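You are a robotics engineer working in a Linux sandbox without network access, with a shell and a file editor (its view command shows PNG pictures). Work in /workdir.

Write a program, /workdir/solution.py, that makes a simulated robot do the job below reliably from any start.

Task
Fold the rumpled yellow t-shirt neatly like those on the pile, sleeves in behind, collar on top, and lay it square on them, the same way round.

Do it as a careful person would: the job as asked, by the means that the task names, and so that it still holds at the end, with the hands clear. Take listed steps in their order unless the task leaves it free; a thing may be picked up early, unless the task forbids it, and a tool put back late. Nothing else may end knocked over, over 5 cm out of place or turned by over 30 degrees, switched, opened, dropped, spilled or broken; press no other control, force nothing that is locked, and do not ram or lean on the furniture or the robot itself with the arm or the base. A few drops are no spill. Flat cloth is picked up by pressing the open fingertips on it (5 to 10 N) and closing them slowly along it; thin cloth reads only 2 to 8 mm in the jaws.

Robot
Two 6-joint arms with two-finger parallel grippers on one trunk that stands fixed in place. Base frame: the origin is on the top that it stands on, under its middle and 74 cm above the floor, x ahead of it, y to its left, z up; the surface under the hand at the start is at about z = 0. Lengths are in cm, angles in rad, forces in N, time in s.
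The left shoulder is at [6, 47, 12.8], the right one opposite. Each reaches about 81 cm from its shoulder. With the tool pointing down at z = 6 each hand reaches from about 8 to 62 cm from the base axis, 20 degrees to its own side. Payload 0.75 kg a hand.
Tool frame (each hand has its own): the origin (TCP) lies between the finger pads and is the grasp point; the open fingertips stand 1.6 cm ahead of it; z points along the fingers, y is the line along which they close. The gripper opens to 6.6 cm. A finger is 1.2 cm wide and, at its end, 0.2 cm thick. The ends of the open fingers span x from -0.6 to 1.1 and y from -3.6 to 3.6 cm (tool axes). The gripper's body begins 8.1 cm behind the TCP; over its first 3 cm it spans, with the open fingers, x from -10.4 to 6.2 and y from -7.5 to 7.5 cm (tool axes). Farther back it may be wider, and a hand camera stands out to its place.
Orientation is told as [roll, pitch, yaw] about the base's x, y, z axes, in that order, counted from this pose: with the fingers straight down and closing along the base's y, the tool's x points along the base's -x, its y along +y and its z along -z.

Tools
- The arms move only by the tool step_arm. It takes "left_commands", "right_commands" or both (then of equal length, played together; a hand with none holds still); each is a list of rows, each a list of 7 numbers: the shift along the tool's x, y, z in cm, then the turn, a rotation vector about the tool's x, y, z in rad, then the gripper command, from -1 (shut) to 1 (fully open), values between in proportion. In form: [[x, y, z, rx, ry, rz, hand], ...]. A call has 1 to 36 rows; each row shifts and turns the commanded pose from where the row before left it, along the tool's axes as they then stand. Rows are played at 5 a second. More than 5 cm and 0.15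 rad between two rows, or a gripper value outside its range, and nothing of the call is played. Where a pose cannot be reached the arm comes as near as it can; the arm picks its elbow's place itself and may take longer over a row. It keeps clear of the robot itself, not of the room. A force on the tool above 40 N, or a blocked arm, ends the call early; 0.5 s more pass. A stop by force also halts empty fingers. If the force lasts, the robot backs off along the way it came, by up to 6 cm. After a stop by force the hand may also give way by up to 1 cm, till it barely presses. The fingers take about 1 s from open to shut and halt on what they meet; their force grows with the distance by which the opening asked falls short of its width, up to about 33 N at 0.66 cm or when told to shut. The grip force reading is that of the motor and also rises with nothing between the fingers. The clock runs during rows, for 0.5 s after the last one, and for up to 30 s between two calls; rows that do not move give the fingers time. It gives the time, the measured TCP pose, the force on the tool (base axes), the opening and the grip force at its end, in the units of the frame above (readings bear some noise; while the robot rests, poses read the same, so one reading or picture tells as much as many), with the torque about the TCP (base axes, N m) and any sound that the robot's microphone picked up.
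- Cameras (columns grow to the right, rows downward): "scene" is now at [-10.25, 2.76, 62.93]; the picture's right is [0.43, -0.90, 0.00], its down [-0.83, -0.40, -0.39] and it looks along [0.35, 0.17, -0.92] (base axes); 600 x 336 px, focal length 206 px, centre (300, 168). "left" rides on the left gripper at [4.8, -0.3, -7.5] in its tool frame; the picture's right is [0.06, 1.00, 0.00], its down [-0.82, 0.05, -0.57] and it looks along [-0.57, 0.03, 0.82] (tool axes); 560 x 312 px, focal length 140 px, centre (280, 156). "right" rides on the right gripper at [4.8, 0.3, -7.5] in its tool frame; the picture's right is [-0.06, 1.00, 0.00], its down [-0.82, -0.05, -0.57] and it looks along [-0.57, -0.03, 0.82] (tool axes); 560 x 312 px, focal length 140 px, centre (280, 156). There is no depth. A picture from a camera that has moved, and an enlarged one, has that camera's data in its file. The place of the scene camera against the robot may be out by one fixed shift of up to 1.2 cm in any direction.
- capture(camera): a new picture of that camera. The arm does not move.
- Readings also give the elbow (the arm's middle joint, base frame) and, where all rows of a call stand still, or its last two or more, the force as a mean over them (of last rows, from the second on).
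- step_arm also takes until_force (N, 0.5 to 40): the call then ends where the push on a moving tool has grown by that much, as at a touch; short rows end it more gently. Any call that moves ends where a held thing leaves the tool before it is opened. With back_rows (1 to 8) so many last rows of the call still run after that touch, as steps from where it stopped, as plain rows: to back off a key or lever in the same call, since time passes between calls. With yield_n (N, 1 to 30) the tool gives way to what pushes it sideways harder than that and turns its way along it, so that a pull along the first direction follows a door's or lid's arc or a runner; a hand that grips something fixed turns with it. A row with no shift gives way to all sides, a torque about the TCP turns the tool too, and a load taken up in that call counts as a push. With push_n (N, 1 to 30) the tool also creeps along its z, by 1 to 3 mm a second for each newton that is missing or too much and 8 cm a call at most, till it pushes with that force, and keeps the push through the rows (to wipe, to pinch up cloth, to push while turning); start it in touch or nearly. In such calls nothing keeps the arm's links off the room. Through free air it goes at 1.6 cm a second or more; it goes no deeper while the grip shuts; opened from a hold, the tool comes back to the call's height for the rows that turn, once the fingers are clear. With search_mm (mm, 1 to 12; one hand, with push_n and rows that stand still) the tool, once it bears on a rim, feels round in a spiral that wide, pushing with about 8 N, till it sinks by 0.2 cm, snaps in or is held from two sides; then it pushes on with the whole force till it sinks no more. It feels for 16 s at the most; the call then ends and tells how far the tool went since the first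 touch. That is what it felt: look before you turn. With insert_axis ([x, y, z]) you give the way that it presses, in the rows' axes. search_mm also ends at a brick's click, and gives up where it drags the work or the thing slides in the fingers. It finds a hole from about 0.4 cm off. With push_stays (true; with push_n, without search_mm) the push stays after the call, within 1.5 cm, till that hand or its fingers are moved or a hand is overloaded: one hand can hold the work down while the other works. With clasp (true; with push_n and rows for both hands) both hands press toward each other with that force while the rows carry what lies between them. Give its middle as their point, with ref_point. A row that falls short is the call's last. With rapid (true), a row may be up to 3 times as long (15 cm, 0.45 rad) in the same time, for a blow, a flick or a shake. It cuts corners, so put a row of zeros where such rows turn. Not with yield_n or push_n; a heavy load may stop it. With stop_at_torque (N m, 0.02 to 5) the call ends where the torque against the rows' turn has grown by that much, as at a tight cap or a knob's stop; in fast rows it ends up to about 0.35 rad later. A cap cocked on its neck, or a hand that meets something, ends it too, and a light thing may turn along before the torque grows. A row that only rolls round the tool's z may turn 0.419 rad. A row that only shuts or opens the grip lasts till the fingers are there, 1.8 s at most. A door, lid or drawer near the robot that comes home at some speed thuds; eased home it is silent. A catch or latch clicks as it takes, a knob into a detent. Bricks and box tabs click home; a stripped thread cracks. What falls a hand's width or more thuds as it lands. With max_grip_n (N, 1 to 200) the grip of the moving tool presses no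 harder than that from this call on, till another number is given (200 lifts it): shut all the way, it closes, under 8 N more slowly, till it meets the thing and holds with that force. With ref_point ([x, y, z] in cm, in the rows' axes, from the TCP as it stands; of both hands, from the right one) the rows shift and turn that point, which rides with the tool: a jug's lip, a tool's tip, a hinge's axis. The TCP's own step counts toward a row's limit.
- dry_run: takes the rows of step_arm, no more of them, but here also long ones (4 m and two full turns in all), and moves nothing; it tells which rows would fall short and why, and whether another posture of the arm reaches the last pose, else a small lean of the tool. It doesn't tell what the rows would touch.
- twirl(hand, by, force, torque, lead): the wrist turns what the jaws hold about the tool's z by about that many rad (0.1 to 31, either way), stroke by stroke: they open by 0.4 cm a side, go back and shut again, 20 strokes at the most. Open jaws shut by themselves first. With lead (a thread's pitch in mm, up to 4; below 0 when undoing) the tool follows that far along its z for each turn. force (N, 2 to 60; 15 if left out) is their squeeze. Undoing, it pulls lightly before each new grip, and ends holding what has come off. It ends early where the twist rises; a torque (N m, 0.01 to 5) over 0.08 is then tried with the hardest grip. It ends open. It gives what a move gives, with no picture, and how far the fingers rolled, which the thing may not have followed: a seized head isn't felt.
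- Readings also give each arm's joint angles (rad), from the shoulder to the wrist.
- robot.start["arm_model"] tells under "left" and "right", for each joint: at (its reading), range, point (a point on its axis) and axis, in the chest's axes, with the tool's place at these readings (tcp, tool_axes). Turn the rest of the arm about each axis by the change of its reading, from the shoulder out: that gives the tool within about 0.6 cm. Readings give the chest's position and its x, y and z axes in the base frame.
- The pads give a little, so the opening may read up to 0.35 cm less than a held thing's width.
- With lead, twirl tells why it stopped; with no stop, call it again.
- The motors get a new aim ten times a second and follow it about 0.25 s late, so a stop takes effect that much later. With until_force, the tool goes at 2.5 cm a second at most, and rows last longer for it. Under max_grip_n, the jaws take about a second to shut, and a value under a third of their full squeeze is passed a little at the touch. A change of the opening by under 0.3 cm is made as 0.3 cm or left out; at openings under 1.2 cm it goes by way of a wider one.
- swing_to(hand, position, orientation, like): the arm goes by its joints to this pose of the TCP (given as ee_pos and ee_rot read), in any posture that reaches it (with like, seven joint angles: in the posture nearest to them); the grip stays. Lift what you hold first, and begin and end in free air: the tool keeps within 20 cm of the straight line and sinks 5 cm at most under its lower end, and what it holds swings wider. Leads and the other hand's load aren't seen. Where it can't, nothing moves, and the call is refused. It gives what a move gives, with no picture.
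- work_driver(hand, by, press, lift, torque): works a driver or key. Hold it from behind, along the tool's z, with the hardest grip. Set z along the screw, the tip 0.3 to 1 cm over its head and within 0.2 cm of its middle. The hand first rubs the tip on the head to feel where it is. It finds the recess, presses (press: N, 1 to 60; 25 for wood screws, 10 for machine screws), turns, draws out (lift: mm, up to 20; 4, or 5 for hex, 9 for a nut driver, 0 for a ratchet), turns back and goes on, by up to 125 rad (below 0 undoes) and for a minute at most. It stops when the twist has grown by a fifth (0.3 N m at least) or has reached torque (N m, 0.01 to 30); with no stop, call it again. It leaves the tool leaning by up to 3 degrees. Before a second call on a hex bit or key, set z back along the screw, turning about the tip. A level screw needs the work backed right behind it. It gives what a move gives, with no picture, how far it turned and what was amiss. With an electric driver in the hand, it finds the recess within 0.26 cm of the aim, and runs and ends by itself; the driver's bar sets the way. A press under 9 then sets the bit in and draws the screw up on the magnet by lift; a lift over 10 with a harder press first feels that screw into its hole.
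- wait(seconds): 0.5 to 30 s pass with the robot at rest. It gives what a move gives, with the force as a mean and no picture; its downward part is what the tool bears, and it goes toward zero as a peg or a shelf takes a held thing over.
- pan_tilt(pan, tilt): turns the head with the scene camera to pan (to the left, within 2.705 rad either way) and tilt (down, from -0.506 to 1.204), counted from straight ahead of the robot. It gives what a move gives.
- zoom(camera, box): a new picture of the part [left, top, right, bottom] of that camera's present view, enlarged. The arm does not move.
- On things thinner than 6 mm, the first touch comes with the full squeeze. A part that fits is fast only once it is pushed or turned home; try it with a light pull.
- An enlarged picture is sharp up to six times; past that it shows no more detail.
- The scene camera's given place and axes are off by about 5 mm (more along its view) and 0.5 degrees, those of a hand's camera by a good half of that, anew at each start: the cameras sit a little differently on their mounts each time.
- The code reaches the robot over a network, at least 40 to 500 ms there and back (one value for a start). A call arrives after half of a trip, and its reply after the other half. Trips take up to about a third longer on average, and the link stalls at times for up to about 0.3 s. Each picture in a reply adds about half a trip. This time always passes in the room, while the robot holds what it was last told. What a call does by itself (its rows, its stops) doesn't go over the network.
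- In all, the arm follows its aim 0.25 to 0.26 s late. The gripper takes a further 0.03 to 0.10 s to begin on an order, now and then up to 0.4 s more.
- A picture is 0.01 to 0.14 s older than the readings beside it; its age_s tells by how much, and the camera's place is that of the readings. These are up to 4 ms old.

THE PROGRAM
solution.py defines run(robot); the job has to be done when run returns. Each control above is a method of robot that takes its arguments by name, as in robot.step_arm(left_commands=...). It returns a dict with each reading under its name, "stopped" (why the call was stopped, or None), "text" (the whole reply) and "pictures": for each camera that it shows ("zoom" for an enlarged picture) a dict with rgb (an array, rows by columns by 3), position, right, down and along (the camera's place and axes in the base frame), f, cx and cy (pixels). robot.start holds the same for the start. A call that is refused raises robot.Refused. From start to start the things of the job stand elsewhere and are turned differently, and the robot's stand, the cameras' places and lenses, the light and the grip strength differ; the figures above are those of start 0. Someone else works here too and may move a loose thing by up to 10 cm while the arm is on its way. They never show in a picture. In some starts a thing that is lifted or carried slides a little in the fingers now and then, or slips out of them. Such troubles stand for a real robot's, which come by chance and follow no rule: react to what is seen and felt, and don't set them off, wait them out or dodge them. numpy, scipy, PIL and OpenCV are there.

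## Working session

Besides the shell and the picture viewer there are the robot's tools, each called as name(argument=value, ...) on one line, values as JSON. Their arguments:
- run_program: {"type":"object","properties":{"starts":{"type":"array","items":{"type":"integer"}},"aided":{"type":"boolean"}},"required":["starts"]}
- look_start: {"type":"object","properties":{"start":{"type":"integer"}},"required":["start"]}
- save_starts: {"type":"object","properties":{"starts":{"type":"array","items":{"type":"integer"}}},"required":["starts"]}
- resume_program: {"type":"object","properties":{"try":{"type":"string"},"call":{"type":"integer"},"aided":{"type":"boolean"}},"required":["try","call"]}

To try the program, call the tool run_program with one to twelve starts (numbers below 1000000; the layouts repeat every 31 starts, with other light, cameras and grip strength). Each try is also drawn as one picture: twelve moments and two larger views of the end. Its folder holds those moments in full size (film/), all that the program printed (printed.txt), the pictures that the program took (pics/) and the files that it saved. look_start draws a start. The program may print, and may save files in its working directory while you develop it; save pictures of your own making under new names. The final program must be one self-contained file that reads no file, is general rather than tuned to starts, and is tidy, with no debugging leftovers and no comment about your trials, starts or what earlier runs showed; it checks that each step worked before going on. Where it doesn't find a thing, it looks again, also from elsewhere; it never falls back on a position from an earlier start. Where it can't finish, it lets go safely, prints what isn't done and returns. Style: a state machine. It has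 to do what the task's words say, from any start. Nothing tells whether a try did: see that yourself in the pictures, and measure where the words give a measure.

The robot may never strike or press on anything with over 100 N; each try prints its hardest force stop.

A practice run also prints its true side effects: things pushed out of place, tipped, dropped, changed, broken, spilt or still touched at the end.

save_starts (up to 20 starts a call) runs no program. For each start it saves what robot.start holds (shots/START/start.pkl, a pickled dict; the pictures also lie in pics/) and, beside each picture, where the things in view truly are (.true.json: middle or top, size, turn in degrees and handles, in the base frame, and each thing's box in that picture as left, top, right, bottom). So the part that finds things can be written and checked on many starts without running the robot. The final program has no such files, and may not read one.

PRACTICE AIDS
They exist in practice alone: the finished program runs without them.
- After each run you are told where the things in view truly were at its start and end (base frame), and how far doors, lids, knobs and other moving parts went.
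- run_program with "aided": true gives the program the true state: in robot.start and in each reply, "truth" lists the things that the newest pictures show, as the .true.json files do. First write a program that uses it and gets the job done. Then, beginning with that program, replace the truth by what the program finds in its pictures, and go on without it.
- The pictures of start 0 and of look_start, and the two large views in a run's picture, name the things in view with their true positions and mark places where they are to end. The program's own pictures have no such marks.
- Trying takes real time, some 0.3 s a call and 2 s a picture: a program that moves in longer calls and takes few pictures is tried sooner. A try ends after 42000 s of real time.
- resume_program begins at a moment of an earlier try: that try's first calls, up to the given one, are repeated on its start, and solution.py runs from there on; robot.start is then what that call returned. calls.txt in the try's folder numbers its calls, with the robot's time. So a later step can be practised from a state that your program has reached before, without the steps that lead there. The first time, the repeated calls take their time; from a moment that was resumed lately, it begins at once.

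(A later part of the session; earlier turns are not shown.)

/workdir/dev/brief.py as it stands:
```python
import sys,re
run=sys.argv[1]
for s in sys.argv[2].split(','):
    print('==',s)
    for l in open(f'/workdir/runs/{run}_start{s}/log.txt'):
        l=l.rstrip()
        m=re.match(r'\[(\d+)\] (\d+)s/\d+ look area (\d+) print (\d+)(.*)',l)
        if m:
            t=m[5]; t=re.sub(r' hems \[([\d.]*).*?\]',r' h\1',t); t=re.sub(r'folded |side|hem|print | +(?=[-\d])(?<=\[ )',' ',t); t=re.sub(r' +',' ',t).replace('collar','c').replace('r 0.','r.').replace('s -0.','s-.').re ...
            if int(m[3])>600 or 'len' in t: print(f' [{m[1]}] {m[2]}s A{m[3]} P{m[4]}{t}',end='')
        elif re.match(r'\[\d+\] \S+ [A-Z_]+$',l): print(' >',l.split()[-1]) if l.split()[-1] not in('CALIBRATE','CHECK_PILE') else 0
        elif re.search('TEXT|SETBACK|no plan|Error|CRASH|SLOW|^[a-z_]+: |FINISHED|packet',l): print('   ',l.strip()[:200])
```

```bash
cd /workdir; cat src/h_survey.py src/b_motion.py
```

```text
# ---------------------------------------------------------------- where to work

def reach_cost(side, points, height=0.0):
    """How awkward it is for a hand to work above these points of the table."""
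    distance = np.linalg.norm(points - SHOULDER[side][:2], axis=-1)
    stretch = np.hypot(distance, max(height - 13, 0)) - 0.5 * min(height, 14)
    return (0.01 * excess(stretch - 56) + 0.5 * excess(stretch - 69) + 0.2 * excess(22 - distance)
            + 0.5 * excess(12 - post_gap(side, points, height)))


def pair_cost(points, height=0.0):
    """How awkward it is for both hands to work above their points at once."""
    cost = 30 * excess(-0.1 - unit(points["left"] - points["right"])[..., 1])
    for side in SIDES:
        arm, other = (points[each] - SHOULDER[side][:2] for each in (side, OTHER[side]))
        share = np.clip((other * arm).sum(-1) / ((arm * arm).sum(-1) + 1e-6), 0, 1)
        cost += reach_cost(side, points[side], height)
        cost += 0.1 * excess(13 - np.linalg.norm(other - share[..., None] * arm, axis=-1))
    return cost


def snug_cost(points):
    """How awkward it is for hands that work close together to lean away from each other."""
    return sum(20 * excess(0.2 - (unit(points[side] - points[OTHER[side]])
                                  * unit(SHOULDER[side][:2] - points[side])).sum(-1)) for side in SIDES)


def both_ways(first, second):
    """The two ways to share two things out between the hands."""
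    return [{"left": first, "right": second}, {"left": second, "right": first}]


class Floor:
    """How ill each point of the table suits cloth that only lies there, and cloth that has to be seen and pinched."""

    def __init__(self, eyes):
        points, edge = TABLE_GRID.points(), eyes.table.top.field
        self.things = things = np.minimum(eyes.table.things.field, eyes.pile.distance(points))
        hidden = eyes.behind_pile(eyes.PILE_MARGIN).field
        self.blocked = excess(1.5 - things) + 0.03 * excess(5 - things)
        self.loose = 0.15 * np.minimum(self.blocked, 16) + 0.08 * np.clip(edge + 2, 0, 12) + 0.1 * np.clip(2 - hidden, 0, 4)
        post = np.min([post_distance(at_height(points, height)) for height in (8, 18, 28)], 0)
        self.snags = 0.06 * np.minimum(excess(3 - things), 25) + 0.12 * excess(5 - post)
        self.firm = excess(2.5 - np.minimum(things, hidden)) + excess(edge + 2.5) + 0.05 * excess(edge + 6)
        self.middles = points[(self.firm < 0.5) & (np.abs(points[..., 1]) < 44) & (points[..., 0] > 0) & (points % 2 == 0).all(-1)]
        room = np.minimum(things, -edge) - 0.3 * np.linalg.norm(points - (25, 0), axis=-1)
        self.middle = points.reshape(-1, 2)[room.argmax()]


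def sampled(field, points):
    cells = np.clip(np.round(TABLE_GRID.cells(points)).astype(int), 0, np.array(TABLE_GRID.shape) - 1)
    return field[cells[..., 0], cells[..., 1]]


class Places:
    """Frames on the table, each with a cost, and the further costs of working in them."""

    def __init__(self, floor, origins, angles, costs):
        self.floor, self.origins, self.angles, self.costs = floor, origins, angles, costs
        self.v = direction(angles)
        self.u = self.v[:, ::-1] * (1, -1)

    @classmethod
    def free_for(cls, floor, body, sleeves):
        """The frames in which a shirt lies fairly free, given the points of its body and of its sleeves, which may ride up on things."""
        origins, angles, costs = [], [], []
        for angle in np.radians(np.arange(-180, 180, 7.5)):
            turned = Frame((0, 0), angle).world(np.vstack([body, sleeves]))
            origins.append(floor.middles - turned.mean(0))
            angles.append(np.full(len(floor.middles), angle))
            points = origins[-1][:, None] + turned
            costs.append(sampled(floor.loose, points).sum(1) + sampled(floor.blocked, points[:, :len(body)]).max(1)
                         + 0.01 * np.linalg.norm(floor.middles - (20, 0), axis=1))
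        costs = np.concatenate(costs)
        kept = costs < costs.min() + 30
        return cls(floor, np.vstack(origins)[kept], np.concatenate(angles)[kept], costs[kept])

    def world(self, local):
        return self.origins + local[0] * self.u + local[1] * self.v

    def pair(self, spots, shift=(0, 0), height=0.0):
        """The cost in each frame of having the hands above these spots."""
        return pair_cost({side: self.world(np.add(spot, shift)) for side, spot in spots.items()}, height)

    def firm(self, *spots):
        """The cost in each frame of needing these spots on the table and in plain view."""
        return sum(sampled(self.floor.firm, self.world(spot)) for spot in spots)

    def lay(self, spots, way, profile):
        """The cost in each frame of laying cloth down along a way, with the hands ending on these spots."""
        back, between = -profile[0, 0] * np.array(way), spots["left"] - spots["right"]
        curtain = spots["right"] + np.outer(np.linspace(-0.08, 1.08, 8), between)
        snags = sum(sampled(self.floor.snags, self.world(spot + share * back)) for spot in curtain for share in (0.6, 0.8, 1))
        return self.pair(spots) + self.pair(spots, back, profile[0, 1]) + snags

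    def room_to_scoop(self, spot):
        """The cost in each frame of the things in the way of a hand that scoops up the crease at this spot."""
        beside = [sampled(self.floor.things, self.world(spot + (np.sign(spot[0]) * u, v))) for u in (1, 4.5, 8) for v in (-2, 2)]
        return excess(0.8 - np.min(beside, 0)) + self.firm(spot)

    def best(self, costs):
        total = self.costs + costs
        return float(total.min()), Frame(self.origins[total.argmin()], self.angles[total.argmin()])


def lattice(us, vs):
    return np.array([(u, v) for u in us for v in vs], float)


# The shirt's parts and pinches in its own frame, and the ways of the hands as (way still to go, height).
BODY = lattice(np.linspace(-HALF_WIDTH, HALF_WIDTH, 9), np.linspace(-LENGTH, -2, 11))
SLEEVES = np.array([(way * u, v) for way in (1, -1) for u, v in ((19, -7), (24, -10), (18, -12), (21.5, -14), (19, -18))])
DIAGONAL = Frame((-4.75, -26.75), -2.25)
TOP_PINCH, HEM_PINCH = -3.3, 2.0 - LENGTH
SHOULDER_SPOT, CORNER_SPOT = (12.3, -4.0), (13.4, HEM_PINCH)
SHEET_SLOPE = slope_down(40, 6)
DIAGONAL_SLOPE = slope_down(30, 6, 1.5)
TRAIL_SLOPE = slope_down(51, 4, 6)
FIRST_FOLD_SLOPE = np.array([(41, 35.5), (35, 32), (29, 25.5), (23, 18.5), (16, 13), (10, 8.2), (5, 4.5), (0, 1.0)])
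SECOND_FOLD_RISE = np.array([(1.8, 3.4), (4.4, 6.3), (7.5, 9.4), (11, 12.5), (14.3, 14.8), (17.5, 15.7)])
SECOND_FOLD_SLOPE = np.array([(13.5, 11.7), (9.2, 8.1), (4.6, 4.4), (0, 1.0)])
HALF_LEVEL, GRIP_FROM_FOLD, HALF_FOLD_TRAVEL = -21.2, 5.4, 23.0
HALF_FOLD_RISE = np.array([(25, 4), (29, 8.5), (35, 12.5)])
HALF_FOLD_SLOPE = np.array([(24, 13), (15, 13), (9.5, 12.5), (5.5, 9), (2.5, 5.3), (0, 1.5)])
PACKET_SLOPE = np.array([(-15, 18), (-15, 14.5), (-12.5, 11), (-9.5, 8.2), (-6, 5.5), (-2.8, 3.3), (0, 1.5)])


def fold_spots(way, top_hand):
    """The ends of a side's crease, shared out between the hands."""
    return {top_hand: np.array([way * CREASE, TOP_PINCH]), OTHER[top_hand]: np.array([way * HEM_CREASE, HEM_PINCH])}


def across(spot, right_hand):
    """A spot on the shirt's right and its mirror image, shared out between the hands."""
    return {right_hand: np.array(spot), OTHER[right_hand]: np.array(spot) * (-1, 1)}


class Survey:
    """The best places on this table for each step, as (cost, frame), with an eye to the steps that follow."""

    def __init__(self, eyes):
        self.pile, self.floor = eyes.pile, Floor(eyes)
        self.edge_of = {side: -int(SIGN[side]) if self.pile.frame.v[0] > 0 else int(SIGN[side]) for side in SIDES}
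        self.strips = {key: place for way in (1, -1) for key, place in self._strips(way).items()}

    def _strips(self, way):
        """Where to lay the shirt as its first side is folded, by that side and the hand at the collar."""
        body = BODY.copy()
        body[:, 0] = way * np.minimum(way * body[:, 0], CREASE)
        places = Places.free_for(self.floor, np.unique(body, axis=0), SLEEVES[way * SLEEVES[:, 0] < 0])
        later = np.minimum(*(places.pair(spots) + places.pair(spots, (way * 19, 0), 15)
                             for spots in (fold_spots(-way, side) for side in SIDES)))
        later += places.firm(*lattice((-CREASE, CREASE), (TOP_PINCH, -22, HEM_PINCH)), (0, 0), (0, -LENGTH))
        middle = {side: np.array([(CREASE - 2) * self.edge_of[side], HALF_LEVEL]) for side in SIDES}
        later += places.pair(middle) + places.pair(middle, (0, HALF_FOLD_RISE[-1, 0] - HALF_FOLD_TRAVEL), HALF_FOLD_RISE[-1, 1])
        later += places.pair(middle, (0, -HALF_FOLD_TRAVEL))
        later += snug_cost({side: places.world(spot + (0, -8)) for side, spot in middle.items()})
        later += 0.5 * places.firm(*lattice((-CREASE, 0, CREASE), [HALF_LEVEL - HALF_FOLD_TRAVEL - 1]))
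        later += sum(0.3 * excess(13 - np.linalg.norm(places.world(spot - (0, HALF_FOLD_TRAVEL)), axis=1)) for spot in middle.values())
        cramped = [places.room_to_scoop(spot) for spot in lattice((-CREASE, CREASE), [HALF_LEVEL + GRIP_FROM_FOLD - HALF_FOLD_TRAVEL])]
        later += np.minimum(0.4 * np.maximum(*cramped), 4) + 0.5 * np.minimum(*cramped)
        later += 0.3 * wrapped(places.angles - self.pile.frame.angle) ** 2
        return {(way, side): places.best(later + places.lay(fold_spots(way, side), (way, 0), FIRST_FOLD_SLOPE))
                for side in SIDES}

    def shifted(self, frame, shifts):
        return Places(self.floor, frame.world(shifts), np.full(len(shifts), frame.angle), 0.0)

    def packet(self, frame, creases, shifts):
        """How ill the hands could scoop up a folded shirt at these spots of its creases, after each of some shifts."""
        places = self.shifted(frame, shifts)
        return (sum(map(places.room_to_scoop, creases.values())) + places.pair(creases)
                + snug_cost({side: places.world(spot) for side, spot in creases.items()})
                + 0.5 * places.firm(*lattice((-CREASE, 0, CREASE), (0, HALF_LEVEL))))

    def _flat(self):
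        """The places for the whole shirt, and the cost in each of going on to fold it."""
        places = Places.free_for(self.floor, BODY, SLEEVES)
        later = np.min([cost + places.pair(fold_spots(way, side))
                        + places.firm(*fold_spots(way, side).values(), (way * 14, -LENGTH), (way * 14, -30))
                        for (way, side), (cost, _) in self.strips.items()], 0)
        return places, later + places.firm((-8, 0), (8, 0))

    @functools.cache
    def sheet(self, spot, right_hand):
        """Where to lay the whole shirt, held by its shoulders or by the corners of its hem."""
        places, later = self._flat
        way = (0, 1 if spot == SHOULDER_SPOT else -1)
        return places.best(later + places.lay(across(spot, right_hand), way, SHEET_SLOPE))

    @functools.cache
    def diagonal(self, first, way):
        """Where to lay the shirt out between a cuff, in the first hand and on this side, and the far corner of its hem."""
        def placed(points):
            local = DIAGONAL.local(points)
            return np.stack([way * local[..., 0], -np.abs(local[..., 1])], -1)

        places = Places.free_for(self.floor, placed(BODY[DIAGONAL.local(BODY)[:, 1] < 1]), placed(SLEEVES))
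        later = np.minimum(*(places.pair({side: placed(spot) for side, spot in across(SHOULDER_SPOT, hand).items()})
                             + self.sheet(SHOULDER_SPOT, hand)[0] for hand in SIDES))
        later += places.firm(*placed(lattice((-12, 0, 12), [-2])))
        if way < 0:
            later += 10 + min(self.sheet(CORNER_SPOT, hand)[0] for hand in SIDES) - min(self.strips.values(), key=cost_of)[0]
        return places.best(later + places.lay(across((way * 24, 0), first), (0, 1), DIAGONAL_SLOPE))

    @functools.cache
    def trail(self, side):
        """Where one hand draws the hanging shirt out, so that the other hand reaches its far end."""
        places = Places.free_for(self.floor, lattice((-6, 0, 6), np.arange(-48, -5, 4)), lattice([0], (-4, 0)))
        costs = sum(places.pair({side: (0, 0), OTHER[side]: (0, v)}) + places.firm((0, v)) for v in (-48, -38))
        costs += reach_cost(side, places.world((0, -TRAIL_SLOPE[0, 0])), TRAIL_SLOPE[0, 1])
        costs += min(self.diagonal(side, way)[0] for way in (1, -1))
        return places.best(costs + 4 * (1 - np.cos(places.angles - SIGN[side] * math.pi / 4)))


# ---------------------------------------------------------------- motion

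class Arms:
    """Moves both hands through poses, each the fingertips' place and the tool's axes in the base frame.

    Rows are queued, and flush() plays them in short calls.
    """

    ROW_SHIFT, ROW_TURN = 4.5, 0.14
    ROWS_PER_CALL, ROWS_WITH_CLOTH = 16, 9
    LARGEST_LAG, FRICTION = 5.5, 3.0

    def __init__(self, robot):
        self.robot = robot
        self.reading = robot.start
        self.rows = []
        self.aim = {side: self.pose(side) for side in SIDES}
        self.opening = {side: self.width(side) for side in SIDES}

    def pose(self, side):
        axes = Rotation.from_euler("xyz", self.reading[side + "_ee_rot"]).as_matrix() @ TOOL_DOWN
        return np.array(self.reading[side + "_ee_pos"], float) + axes @ FINGERTIP, axes

    def place(self, side):
        return self.pose(side)[0]

    def lag(self, side):
        """How far the soft joints have left a hand from its aim."""
        return self.place(side) - self.aim[side][0]

    def width(self, side):
        return float(self.reading[side + "_grip_width"])

    def push(self, side):
        """How hard a hand that has just come down presses on what is under it."""
        return self.reading[side + "_ft_force"][2] - self.FRICTION

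    def holds_cloth(self, side):
        return self.opening[side] == 0 and 0.04 < self.width(side) < 2.5

    def resync(self):
        """Starts afresh from where the hands are measured to be."""
        self.rows = []
        self.reading = self.robot.wait(seconds=0.5)
        self.aim = {side: self.pose(side) for side in SIDES}
        self.opening = {side: 0.0 if self.width(side) < 1.2 else self.width(side) for side in SIDES}

    def step(self, poses=None, openings=None):
        """Queues one row."""
        row = {}
        for side in SIDES:
            (point, axes), opening = self.aim[side], self.opening[side]
            self.aim[side] = next_point, next_axes = (poses or {}).get(side, (point, axes))
            self.opening[side] = (openings or {}).get(side, opening)
            shift = next_point - point - (next_axes - axes) @ FINGERTIP
            grip = min(2 * self.opening[side] / FULL_OPENING - 1, 1)
            command = [float(value) for value in (*(axes.T @ shift), *turn_between(axes, next_axes), grip)]
            row[side] = command, next_point, side in (poses or {}) or side in (openings or {})
        self.rows.append(row)

    def pause(self, sides, rows):
        for _ in range(rows):
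            self.step({side: self.aim[side] for side in sides})

    def work_fingers(self, openings, rows, shifts=None):
        """Queues an even change of the openings; a slight roll keeps the rows from waiting for the fingers."""
        starts = {side: (*self.aim[side], self.opening[side]) for side in openings}
        for row in range(1, rows + 1):
            roll, share = turn((0, 0, 0.004 * (row % 2))), row / rows
            self.step({side: (point + share * shifts[side] if shifts else point, axes @ roll)
                       for side, (point, axes, _) in starts.items()},
                      {side: (1 - share) * opening + share * openings[side] for side, (_, _, opening) in starts.items()})

    def flush(self):
        while self.rows:
            most = self.ROWS_WITH_CLOTH if any(0.04 < self.width(side) < 2.5 for side in SIDES) else self.ROWS_PER_CALL
            size = math.ceil(len(self.rows) / math.ceil(len(self.rows) / most))
            part, self.rows = self.rows[:size], self.rows[size:]
            sides = [side for side in SIDES if any(row[side][2] for row in part)]
            self.reading = self.robot.step_arm(**{side + "_commands": [row[side][0] for row in part] for side in sides})
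            if self.reading["stopped"]:
                raise Setback("a move was stopped: " + str(self.reading["stopped"]))
            if "out of reach" in self.reading["text"] or any(
                    np.linalg.norm(self.place(side) - part[-1][side][1]) > self.LARGEST_LAG for side in sides):
                raise Setback("a hand fell short of its pose")

    def queue(self, ways, speed=ROW_SHIFT, openings=None):
        """Queues the hands' lists of (point, axes or None) to be gone through together, at speed cm a row."""
        here = {side: self.aim[side] for side in ways}
        fine = []
        for index in range(max(map(len, ways.values()))):
            goal = {}
            for side, way in ways.items():
                point, axes = way[min(index, len(way) - 1)]
                goal[side] = np.asarray(point, float), here[side][1] if axes is None else axes
            count = 1 + int(8 * self._rows_needed(here, goal, speed))
            fine += [{side: within_reach(side, *pose) for side, pose in poses.items()}
                     for poses in self._between(here, goal, count)]
            here = goal
        for poses, following in zip(fine, fine[1:] + [None]):
            if following is None or self._rows_needed(self.aim, following, speed) > 1:
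                count = 1 + int(self._rows_needed(self.aim, poses, self.ROW_SHIFT))
                for row in self._between(self.aim, poses, count):
                    self.step(row, openings)

    def move(self, ways, speed=ROW_SHIFT, openings=None):
        self.queue(ways, speed, openings)
        self.flush()

    @staticmethod
    def _between(starts, ends, count):
        lines = {side: (*starts[side], point - starts[side][0], turn_between(starts[side][1], axes))
                 for side, (point, axes) in ends.items()}
        return [{side: (point + share * shift, axes @ turn(share * twist))
                 for side, (point, axes, shift, twist) in lines.items()} for share in np.arange(1, count + 1) / count]

    def _rows_needed(self, starts, ends, speed):
        return max(max(np.linalg.norm(point - starts[side][0]) / speed,
                       np.linalg.norm(turn_between(starts[side][1], axes)) / self.ROW_TURN)
                   for side, (point, axes) in ends.items())

    def swing(self, side, point, axes):
        """Goes to a pose by the joints, which frees a stuck arm and makes its aim exact again."""
        angles = Rotation.from_matrix(axes @ TOOL_DOWN).as_euler("xyz")
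        self.reading = self.robot.swing_to(hand=side, position=(point - axes @ FINGERTIP).tolist(),
                                           orientation=angles.tolist(), like=[0.0, -0.3, 0.0, 1.7, 0.0, 1.7, 0.0])
        self.aim[side] = (point, axes) if np.linalg.norm(self.place(side) - point) < 3 else self.pose(side)
```

```bash
cd /workdir; cat src/e_room.py src/d_pattern.py
```

```text
# ---------------------------------------------------------------- the camera, the pile and the table

TABLE_GRID = Grid((-30, -70), (75, 70), 2)
CLOTH_HEIGHT = 0.5


def fingertip_pixel(view, backdrop, tip, axes):
    """Where the end of the shut fingers shows against the backdrop, or None."""
    expected = view.pixel(tip)
    along = unit(expected - view.pixel(tip - 4 * axes[:, 2]))
    per_cm = view.f / np.linalg.norm(tip - view.position)
    pixels = np.stack(np.indices(view.rgb.shape[:2])[::-1], -1) + 0.5
    before = backdrop.sample(backdrop.rgb, view.position + 50 * view.ray(pixels))
    ratio = ((cv2.GaussianBlur(view.rgb, (0, 0), 1.5) + 8.0) / (before + 8.0)).min(-1)
    ratio = np.clip(200 * ratio, 0, 200).astype(np.uint8)
    near = np.linalg.norm(pixels - expected, axis=-1) < 5 * per_cm
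    if near.sum() < 100:
        return None
    limit = cv2.threshold(ratio[near], 0, 1, cv2.THRESH_OTSU)[0]
    fingers = patches(opened(near & (ratio <= limit), 5), per_cm ** 2)
    if not fingers:
        return None
    found = pixels[fingers[0]]
    reach = found @ along
    end = found[reach > reach.max() - 0.35 * per_cm].mean(0)
    end += along * (reach.max() - end @ along)
    return end if np.linalg.norm(end - expected) < 4 * per_cm else None


def camera_correction(sightings):
    """The shift and turn of the scene camera that best explain (picture, point, pixel) sightings."""
    def residuals(correction):
        misses = []
        for picture, point, pixel in sightings:
            view = View(picture, correction)
            misses.append((view.pixel(point) - pixel) * np.linalg.norm(point - view.position) / view.f / 0.35)
        return np.concatenate(misses)

    spread = np.array([1.0, 1.0, 1.0, 0.012, 0.012, 0.012])
    best = least_squares(lambda x: np.concatenate([residuals(x * spread), x]), np.zeros(6),
                         loss="soft_l1", f_scale=1.5).x * spread
    return best, float(np.median(np.linalg.norm(residuals(best).reshape(-1, 2), axis=1)) * 0.35)


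class Pile:
    """The stack of folded shirts; its frame lies in the middle of the top one."""

    HALF_SIZE = np.array([9.2, 11.2])
    PRINT = np.array([0.0, -4.8])
    HEIGHT = 6.2

    def __init__(self, frame):
        self.frame = frame

    def corners(self, margin=0.0, height=HEIGHT):
        ring = self.frame.world(np.array([(1, 1), (-1, 1), (-1, -1), (1, -1)]) * (self.HALF_SIZE + margin))
        return np.vstack([at_height(ring, height), at_height(ring, 0.0)])

    def distance(self, points):
        return box_distance(self.frame.local(points), self.HALF_SIZE + 0.5)

    def shift_from(self, other):
        return float(np.linalg.norm(self.corners() - other.corners(), axis=1).max())


def top_of_pile(view):
    """The yellow patches at the pile's height that bear a print: (cloth, print) pairs of regions."""
    grid = Grid(TABLE_GRID.low, (75, 70), 5)
    cloth = view.sample(255 * yellow(view.rgb).astype(np.uint8), at_height(grid.points(), Pile.HEIGHT)) > 127
    colours = view.sample(view.rgb, at_height(grid.points(), Pile.HEIGHT))
    found = []
    for patch in patches(cloth, 200 * grid.per_cm ** 2):
        marks = opened(patch & ~cloth & (colours.max(-1) > 0.4 * np.median(colours[patch & cloth][:, 0])), 7)
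        marks = patches(widened(marks, 9), 35 * grid.per_cm ** 2)
        if marks:
            found.append((Region(grid, patch), Region(grid, marks[0])))
    return sorted(found, key=lambda pair: -pair[1].area)


def fit_pile(view, cloth, mark):
    """Fits the top shirt's edges that face away from the camera, with the print off its middle."""
    along = np.linspace(-0.7, 0.7, 12)[:, None]
    outwards = np.repeat([(1, 0), (-1, 0), (0, -1), (0, 1)], len(along), axis=0)
    rim = (outwards + np.tile(along, (4, 1)) * outwards[:, ::-1]) * (Pile.HALF_SIZE - (0.3, 0.4))

    def residuals(values):
        frame = Frame(values[:2], values[2] / 10)
        gaps = cloth.distance(frame.world(rim))
        hides_side = ((rim - frame.local(view.position)) * outwards).sum(-1) > 2
        gaps = np.where(hides_side, gaps, np.maximum(gaps, 0) + 0.1 * np.minimum(gaps, 0))
        return np.concatenate([gaps, np.tile(frame.local(mark.centre) - Pile.PRINT, 12)])

    starts = [np.array([*Frame(mark.centre, angle).world(-Pile.PRINT), 10 * angle])
              for angle in np.radians(np.arange(0, 360, 6))]
    start = min(starts, key=lambda values: np.minimum(np.abs(residuals(values)), 3).sum())
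    best = least_squares(residuals, start, loss="cauchy", f_scale=0.6, diff_step=1e-3)
    return Pile(Frame(best.x[:2], wrapped(best.x[2] / 10))), float(np.abs(best.fun).mean())


class Table:
    """How far a point is from the table's edge and from the things that stand on it."""

    def __init__(self, view):
        floor = at_height(TABLE_GRID.points(), 0.0)
        cloth = widened(view.sample(255 * yellow(view.rgb).astype(np.uint8), floor) > 0, 9)
        tone = np.log(cv2.medianBlur(view.sample(view.rgb, floor), 5) + 6.0)
        change = tone - np.median(tone[widened(cloth, 21) & ~cloth], axis=0)
        light = change.mean(-1)
        hue = np.linalg.norm(change - light[..., None], axis=-1)
        bare = patches(opened((np.abs(light + 0.2) < 0.8) & (hue < 0.12 - 0.1 * np.minimum(light, 0)), 5))[0]
        top = TABLE_GRID.filled(cv2.convexHull(TABLE_GRID.points()[bare].astype(np.float32))[:, 0])
        things = opened(top & ~bare & ~cloth, 9)
        things |= np.linalg.norm(floor, axis=-1) < POST_FOOT_RADIUS
        for shoulder in SHOULDER.values():
            things |= np.linalg.norm(floor[..., :2] - shoulder[:2], axis=-1) < ARM_FOOT_RADIUS
        self.top, self.things = Region(TABLE_GRID, top), Region(TABLE_GRID, things)


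class Sight:
    """The shirt as one close-up shows it: its silhouette, where that is its own edge, its print and its ridges."""

    WHOLE_PRINT, STEEP_SHADE = 38.0, 0.15

    def __init__(self, view, silhouette, plain, height):
        self.view, self.silhouette, self.plain = view, silhouette, plain
        per_cm = silhouette.grid.per_cm
        points = silhouette.grid.points()
        colours = view.sample(view.rgb, at_height(points, height))
        lit = colours.max(-1) > 0.4 * np.median(colours[silhouette.mask][:, 0])
        marks = opened((silhouette.field < -0.7) & ~yellow(colours) & lit, 7)
        groups = patches(widened(marks, 15))
        self.print = points[marks & groups[0]] if groups else np.zeros((0, 2))
        self.print_middle = None
        if len(self.print) > self.WHOLE_PRINT * per_cm ** 2:
            self.print_middle = np.array(cv2.minEnclosingCircle(self.print.astype(np.float32))[0])
        bare = ~widened(~yellow(colours), 9) & (silhouette.field < -1.0)
        light = np.log(colours[..., :2].sum(-1) + 10.0)
        shade = cv2.GaussianBlur(light * bare, (0, 0), 2.6) / (cv2.GaussianBlur(1.0 * bare, (0, 0), 2.6) + 1e-6)
        slopes = np.stack(np.gradient(shade), -1) * per_cm
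        steep = bare & (np.linalg.norm(slopes, axis=-1) > self.STEEP_SHADE)
        self.ridges, self.slopes = points[steep], slopes[steep]

    def area_of(self, points, frame, middle, half_size):
        """The area that those of some points of the silhouette's grid cover which lie in a rectangle of a frame."""
        inside = box_distance(frame.local(points) - middle, half_size) < 0
        return float(inside.sum()) / self.silhouette.grid.per_cm ** 2

    def wrinkles(self, trunk):
        """The area of the ridges across a trunk, short of its seams and rounded edges; those along it hang out."""
        left, right = (min(trunk.reach(way, -trunk.length / 2) - 2, 12) for way in (-1, 1))
        return self.area_of(self.ridges[np.abs(self.slopes @ trunk.frame.v) > self.STEEP_SHADE], trunk.frame,
                            ((right - left) / 2, -2 - trunk.length / 2), ((right + left) / 2, trunk.length / 2 - 5))

    def collars(self, reach=10.0):
        """The likely collars whose outline is in plain view."""
        hidden = self.silhouette.outline[~self.plain]
        return [(error, frame) for error, frame in likely_collars(self.silhouette, reach)
                if (np.linalg.norm(hidden - frame.origin, axis=1) < 6).sum() < 12]

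    def collar_above_print(self, reach):
        """The frame of the collar that fits with the place of the print, or None."""
        if self.print_middle is None:
            return None
        for error, collar in likely_collars(self.silhouette, reach):
            if error < 0.36 and np.linalg.norm((collar.local(self.print_middle) + (0, PRINT_DEPTH)) / (4, 2.5)) < 1:
                return collar
        return None

    def neck(self, angle):
        """The frame at the neck of a folded shirt that points about this way, or None."""
        if self.print_middle is None:
            return None
        frame = Frame(self.print_middle, angle)
        outline = frame.local(self.silhouette.outline)
        frame = frame.moved((0, outline[farthest(outline, 1, 1, 0)[0], 1] + 0.3))
        collar = self.collar_above_print(8)
        if collar is not None and np.linalg.norm(collar.origin - frame.origin) < 3.5:
            return frame.moved(frame.local(collar.origin) * (0.6, 1))
        return frame

    def trunk(self, neck, folded=()):
        return Trunk(self.silhouette.outline, self.plain, neck, folded)


class Eyes:
    """The scene camera and what it has shown of the pile and the table."""

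    PAN, TILT = 0.0, 1.2
    PILE_MARGIN = 1.2

    def __init__(self, robot):
        self.robot = robot
        self.correction, self.calibrated = np.zeros(6), False
        self.overview = self.pile = self.table = None

    def turn_head(self, pan=PAN, tilt=TILT):
        self.robot.pan_tilt(pan=pan, tilt=tilt)

    def capture(self):
        self.overview = View(self.robot.capture(camera="scene")["pictures"]["scene"], self.correction)
        return self.overview

    def enlarge(self, points, margin):
        """The raw picture of the part of the view that holds these points."""
        around = np.reshape(points, (-1, 1, 3)) + margin * np.array([(1, 1, 0), (1, -1, 0), (-1, 1, 0), (-1, -1, 0)])
        pixels = self.overview.pixel(around.reshape(-1, 3))
        size = np.array(self.overview.rgb.shape[1::-1])
        low = np.clip(pixels.min(0), 0, size - 20)
        high = np.clip(pixels.max(0), low + 20, size)
        return self.robot.zoom(camera="scene", box=[*low.tolist(), *high.tolist()])["pictures"]["zoom"]

    def close_up(self, points, margin):
        return View(self.enlarge(points, margin), self.correction)

    def find_pile(self, tolerance=0.8):
        """Looks for the pile in the newest overview, near where it was; keeps the last sighting if it is covered."""
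        found = [fit_pile(self.overview, *pair) for pair in top_of_pile(self.overview)]
        found = [(pile, error) for pile, error in found if self.pile is None or pile.shift_from(self.pile) < 18]
        pile, error = min(found, key=lambda entry: entry[1], default=(None, math.inf))
        if error < tolerance:
            self.pile = pile
        return error

    def behind_pile(self, margin):
        """The part of the table that the pile hides."""
        corners = self.overview.on_plane(self.overview.pixel(self.pile.corners(margin)), CLOTH_HEIGHT * UP, UP)
        return Region(TABLE_GRID, TABLE_GRID.filled(cv2.convexHull(corners[:, :2].astype(np.float32))[:, 0]))

    def _cloth(self, view, grid, height):
        mask = yellow(view.rgb) & ~view.covered_by(self.pile.corners(self.PILE_MARGIN))
        mask = view.sample(255 * mask.astype(np.uint8), at_height(grid.points(), height)) > 127
        return patches(opened(mask, 3), 30 * grid.per_cm ** 2)

    def find_shirt(self, height=CLOTH_HEIGHT):
        """The shirt beside the pile, or None if the newest overview does not show it."""
        rough = self._cloth(self.overview, TABLE_GRID, height)
        if not rough:
            return None
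        points = TABLE_GRID.points()[rough[0]]
        view = self.close_up(at_height(points[::7], 0.0), 4)
        grid = Grid(points.min(0) - 8, points.max(0) + 8, 6)
        fine = self._cloth(view, grid, height)
        if not fine:
            return None
        silhouette = Region(grid, fine[0])
        room = np.minimum(self.behind_pile(self.PILE_MARGIN).distance(silhouette.outline),
                          -self.table.top.distance(silhouette.outline))
        return Sight(view, silhouette, room > 0.6, height)


# ---------------------------------------------------------------- the shirt's pattern

# The flat shirt (cm): u from its middle line, v from the middle of its neck.
LENGTH, HALF_WIDTH, PRINT_DEPTH = 43.2, 15.3, 14.4
CREASE, HEM_CREASE = 9.4, 8.7
HALF_OUTLINE = np.array([(0, -0.2), (5.6, 0.8), (7, -0.2), (13.2, -2.9), (24.5, -10.2), (18.8, -18.7),
                         (HALF_WIDTH, -17.2), (HALF_WIDTH, -LENGTH)])
OUTLINE = np.vstack([HALF_OUTLINE, HALF_OUTLINE[:0:-1] * (-1, 1)])
HALF_TOP = np.array([(0, -0.3), (1, -0.23), (2, -0.11), (3, 0.1), (4, 0.39), (4.5, 0.64), (5, 0.98), (5.5, 0.93),
                     (6, 0.54), (6.5, 0.06), (7, -0.19), (8, -0.66), (9, -1.12), (10, -1.53), (14, -3.5)])


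def tips_of(silhouette, depth=3.0):
    """The corners of a silhouette, as (index on its outline, inward direction, sharpness)."""
    outline = silhouette.outline
    step = round(depth / 0.25)
    before, after = np.roll(outline, step, 0) - outline, np.roll(outline, -step, 0) - outline
    inwards = unit(unit(before) + unit(after))
    sharpness = np.where(silhouette.distance(outline + 0.5 * (before + after)) < 0,
                         math.pi - np.arccos(np.clip((unit(before) * unit(after)).sum(1), -1, 1)), 0)
    return [(k, inwards[k], float(sharpness[k])) for k in range(len(outline))
            if sharpness[k] > 0.5 and sharpness[k] >= np.roll(sharpness, step - k)[:2 * step + 1].max()]


def likely_hems(silhouette):
    """Straight edges between two corners that may be the hem: (doubt, frame, width), the best first."""
    outline, found = silhouette.outline, []
    corners = [index for index, _, sharpness in tips_of(silhouette) if sharpness > 0.6]
    for first, second in itertools.permutations(corners, 2):
        ring = np.roll(outline, -first, 0)
        last = (second - first) % len(outline)
        width = np.linalg.norm(ring[last] - ring[0])
        if not 23 < width < 36 or 0.25 * last > 1.3 * width:
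            continue
        frame = Frame((ring[0] + ring[last]) / 2, heading(ring[last] - ring[0]) + QUARTER)
        if frame.local(silhouette.centre)[1] < 0:
            frame = Frame(frame.origin, frame.angle + math.pi)
        ring = frame.local(ring)
        doubt = ((width - 30.8) / 2.5) ** 2 + (np.abs(ring[:last, 1]).mean() / 0.9) ** 2
        doubt += excess((34 - ring[:, 1].max()) / 4) + excess((ring[:, 1].max() - 47) / 2)
        for corner, way in ((0, -1), (last, 1)):
            flank = (ring[(corner + way * np.arange(12, 76)) % len(ring)] - ring[corner]) * (-np.sign(ring[corner, 0]), 1)
            slant = np.median(np.arctan2(flank[:, 0], flank[:, 1]))
            doubt += (slant / (0.21 if slant < 0 else 0.49)) ** 2 + np.abs(flank @ direction(-slant)).mean() ** 2
        found.append((float(doubt), frame, float(width)))
    return sorted(found, key=lambda entry: entry[0])


def likely_collars(silhouette, reach=10.0):
    """The stretches of the outline that look most like the collar: (error, frame at the neck), the best first."""
    half = HALF_TOP[HALF_TOP[:, 0] <= reach]
    top = np.vstack([half[:0:-1] * (-1, 1), half])
    before, after = np.roll(silhouette.outline, 21, 0), np.roll(silhouette.outline, -21, 0)
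    ups = unit(after - before)[:, ::-1] * (-1, 1)
    ups *= np.sign(np.median(silhouette.distance(silhouette.outline + ups)))
    necks = (before + after) / 2 - 0.95 * ups
    laid = necks[:, None] + top[:, :1] * (ups[:, ::-1] * (1, -1))[:, None] + top[:, 1:] * ups[:, None]
    errors = (silhouette.distance(laid) ** 2).mean(1)
    shoulders = np.maximum(top[:, :1] * (1, -1) - 6, 0) / 4

    def residuals(values):
        bent = top * (1 + values[3] / 10, 1) + np.outer(shoulders @ values[4:], (0, 1))
        return np.concatenate([silhouette.distance(Frame(values[:2], values[2] / 8).world(bent)), 0.75 * values[3:]])

    dips = [k for k in np.argsort(errors) if errors[k] <= np.roll(errors, 10 - k)[:21].min()]
    fits = [least_squares(residuals, [*necks[k], 8 * heading(ups[k]), 0, 0, 0], max_nfev=15) for k in dips[:5]]
    return [(math.sqrt(2 * fit.cost / len(top)), Frame(fit.x[:2], fit.x[2] / 8))
            for fit in sorted(fits, key=lambda fit: fit.cost)]


def farthest(points, axis, way, marks):
    """The indices of the points of an outline that lie farthest one way along an axis, at marks of the other axis."""
    aside = np.abs(points[:, 1 - axis] - np.reshape(marks, (-1, 1)))
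    return (way * points[:, axis] - 200 * np.maximum(aside - 0.4, 0)).argmax(1)


class Edge:
    """The straight line nearest to one side of an outline between two marks, as far as that side is in plain view."""

    def __init__(self, points, plain, axis, way, low, high, usual):
        marks = np.linspace(low, high, 29)
        found = farthest(points, axis, way, marks)
        marks, values = marks[plain[found]], points[found[plain[found]], axis]
        self.seen = len(marks) > 3
        if not self.seen:
            marks, values = np.zeros(1), np.array([usual])
        first, second = np.nonzero(marks[:, None] - marks > 4)
        self.slope = float(np.median((values[second] - values[first]) / (marks[second] - marks[first]))) if len(first) > 5 else 0.0
        self.offset = float(np.median(values - self.slope * marks))
        self.roughness = float(np.sqrt(np.mean((values - self.at(marks)) ** 2)))
        self.bulge = float(np.max(way * (values - self.at(marks))))

    def at(self, mark):
        return self.offset + self.slope * mark


class Trunk:
    """The hem and the sides of a shirt that lies face up; the sides named in folded are turned under.

    Its frame has its origin at the neck and runs along the shirt's middle line, as the open sides
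    tell it, or else along the creases.
    """

    def __init__(self, outline, plain, neck, folded=()):
        frame, span = neck, {way: way * (3.0 if way in folded else 13.5) for way in (-1, 1)}
        for _ in range(4):
            self.frame, self.outline = frame, frame.local(outline)
            self.hem = Edge(self.outline, plain, 1, -1, span[-1], span[1], -LENGTH)
            self.length = -self.hem.offset
            self.sides = {way: Edge(self.outline, plain, 0, way, 3 - self.length, -4 if way in folded else 19 - self.length,
                                    way * (CREASE if way in folded else HALF_WIDTH)) for way in (-1, 1)}
            level = 8 - self.length
            span.update({way: self.sides[way].at(level - 6) - 2 * way for way in folded})
            slopes = [(side.at(level) - way * HALF_WIDTH) / level
                      for way, side in self.sides.items() if side.seen and way not in folded]
            frame = frame.moved(twist=-math.atan(np.mean(slopes or [self.sides[way].slope for way in folded] or 0)))
        self.top = float(self.outline[:, 1].max())

    def top_at(self, u):
        return self.outline[farthest(self.outline, 1, 1, u)[0], 1]

    def edge_at(self, way, v):
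        """The outermost point of one side within a finger's width of this level."""
        return np.array([way * (way * self.outline[farthest(self.outline, 0, way, v + np.linspace(-1, 1, 5)), 0]).max(), v])

    def reach(self, way, v):
        """How far out one side lies at this level."""
        return way * self.sides[way].at(v)

    def width(self, v):
        return self.reach(1, v) + self.reach(-1, v)
```

```bash
cd /workdir; python dev/brief.py 026 55 58 2>&1 | cut -c1-260 | head -70; ls runs/026_start55 runs/026_start55/pics | head -80
```

```text
== 55
 > SHAKE_OUT
 [36] 60s A929 P6 c 0.20 h15.1 > LAY_BY_SHOULDERS
 [50] 89s A1377 P60 c 0.26 h0.3 | () len 42.1 top 1.2 (r.12 s-.04) -1(16.3..15.2 r.36 b 0.7) 1(16.5..15.1 r.09 b 0.2) [ -0.3 -14.2] wr 1 > FOLD_FIRST_SIDE
 [65] 119s A1194 P62 | (1,) len 41.6 top 2.8 (r.76 s.03) -1(8.6..16.9 r.48 b 0.8) 1(10.5..15.7 r.18 b 0.4) [ 2.3 -12.6] wr 3 > FOLD_FIRST_SIDE
 [81] 148s A1207 P66 | (1,) len 42.0 top 1.8 (r.67 s.03) -1(10.1..16.4 r.27 b 0.5) 1(10.8..15.9 r.15 b 0.3) [ 2.7 -13.2] wr 6 > FOLD_FIRST_SIDE
 [97] 177s A1173 P67 | (1,) len 42.5 top 1.6 (r.65 s.01) -1(8.8..16.5 r.32 b 0.7) 1(10.2..14.4 r.15 b 0.2) [ 2.7 -13.5] wr 5 > GIVE_UP
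    FINISHED [97] 177s/3466 setbacks 0
runs/026_start55:
calls.txt
d01_look_shake_out.png
d02_look_lay_by_shoulders.png
d03_look_fold_first_side.png
d04_look_fold_first_side.png
d05_look_fold_first_side.png
d06_look_give_up.png
film
film.png
log.txt
pics
printed.txt
solution.py
states.txt
times.txt
truth.txt

runs/026_start55/pics:
000_left.json
000_left.png
000_right.json
000_right.png
000_scene.json
000_scene.png
003_scene.json
003_scene.png
005_zoom.json
005_zoom.png
006_zoom.json
006_zoom.png
009_zoom.json
009_zoom.png
010_zoom.json
010_zoom.png
012_scene.json
012_scene.png
013_zoom.json
013_zoom.png
025_scene.json
025_scene.png
026_zoom.json
026_zoom.png
043_scene.json
043_scene.png
044_zoom.json
044_zoom.png
061_scene.json
061_scene.png
062_zoom.json
062_zoom.png
080_scene.json
080_scene.png
081_zoom.json
081_zoom.png
099_scene.json
099_scene.png
100_zoom.json
100_zoom.png
118_scene.json
118_scene.png
119_zoom.json
119_zoom.png
```

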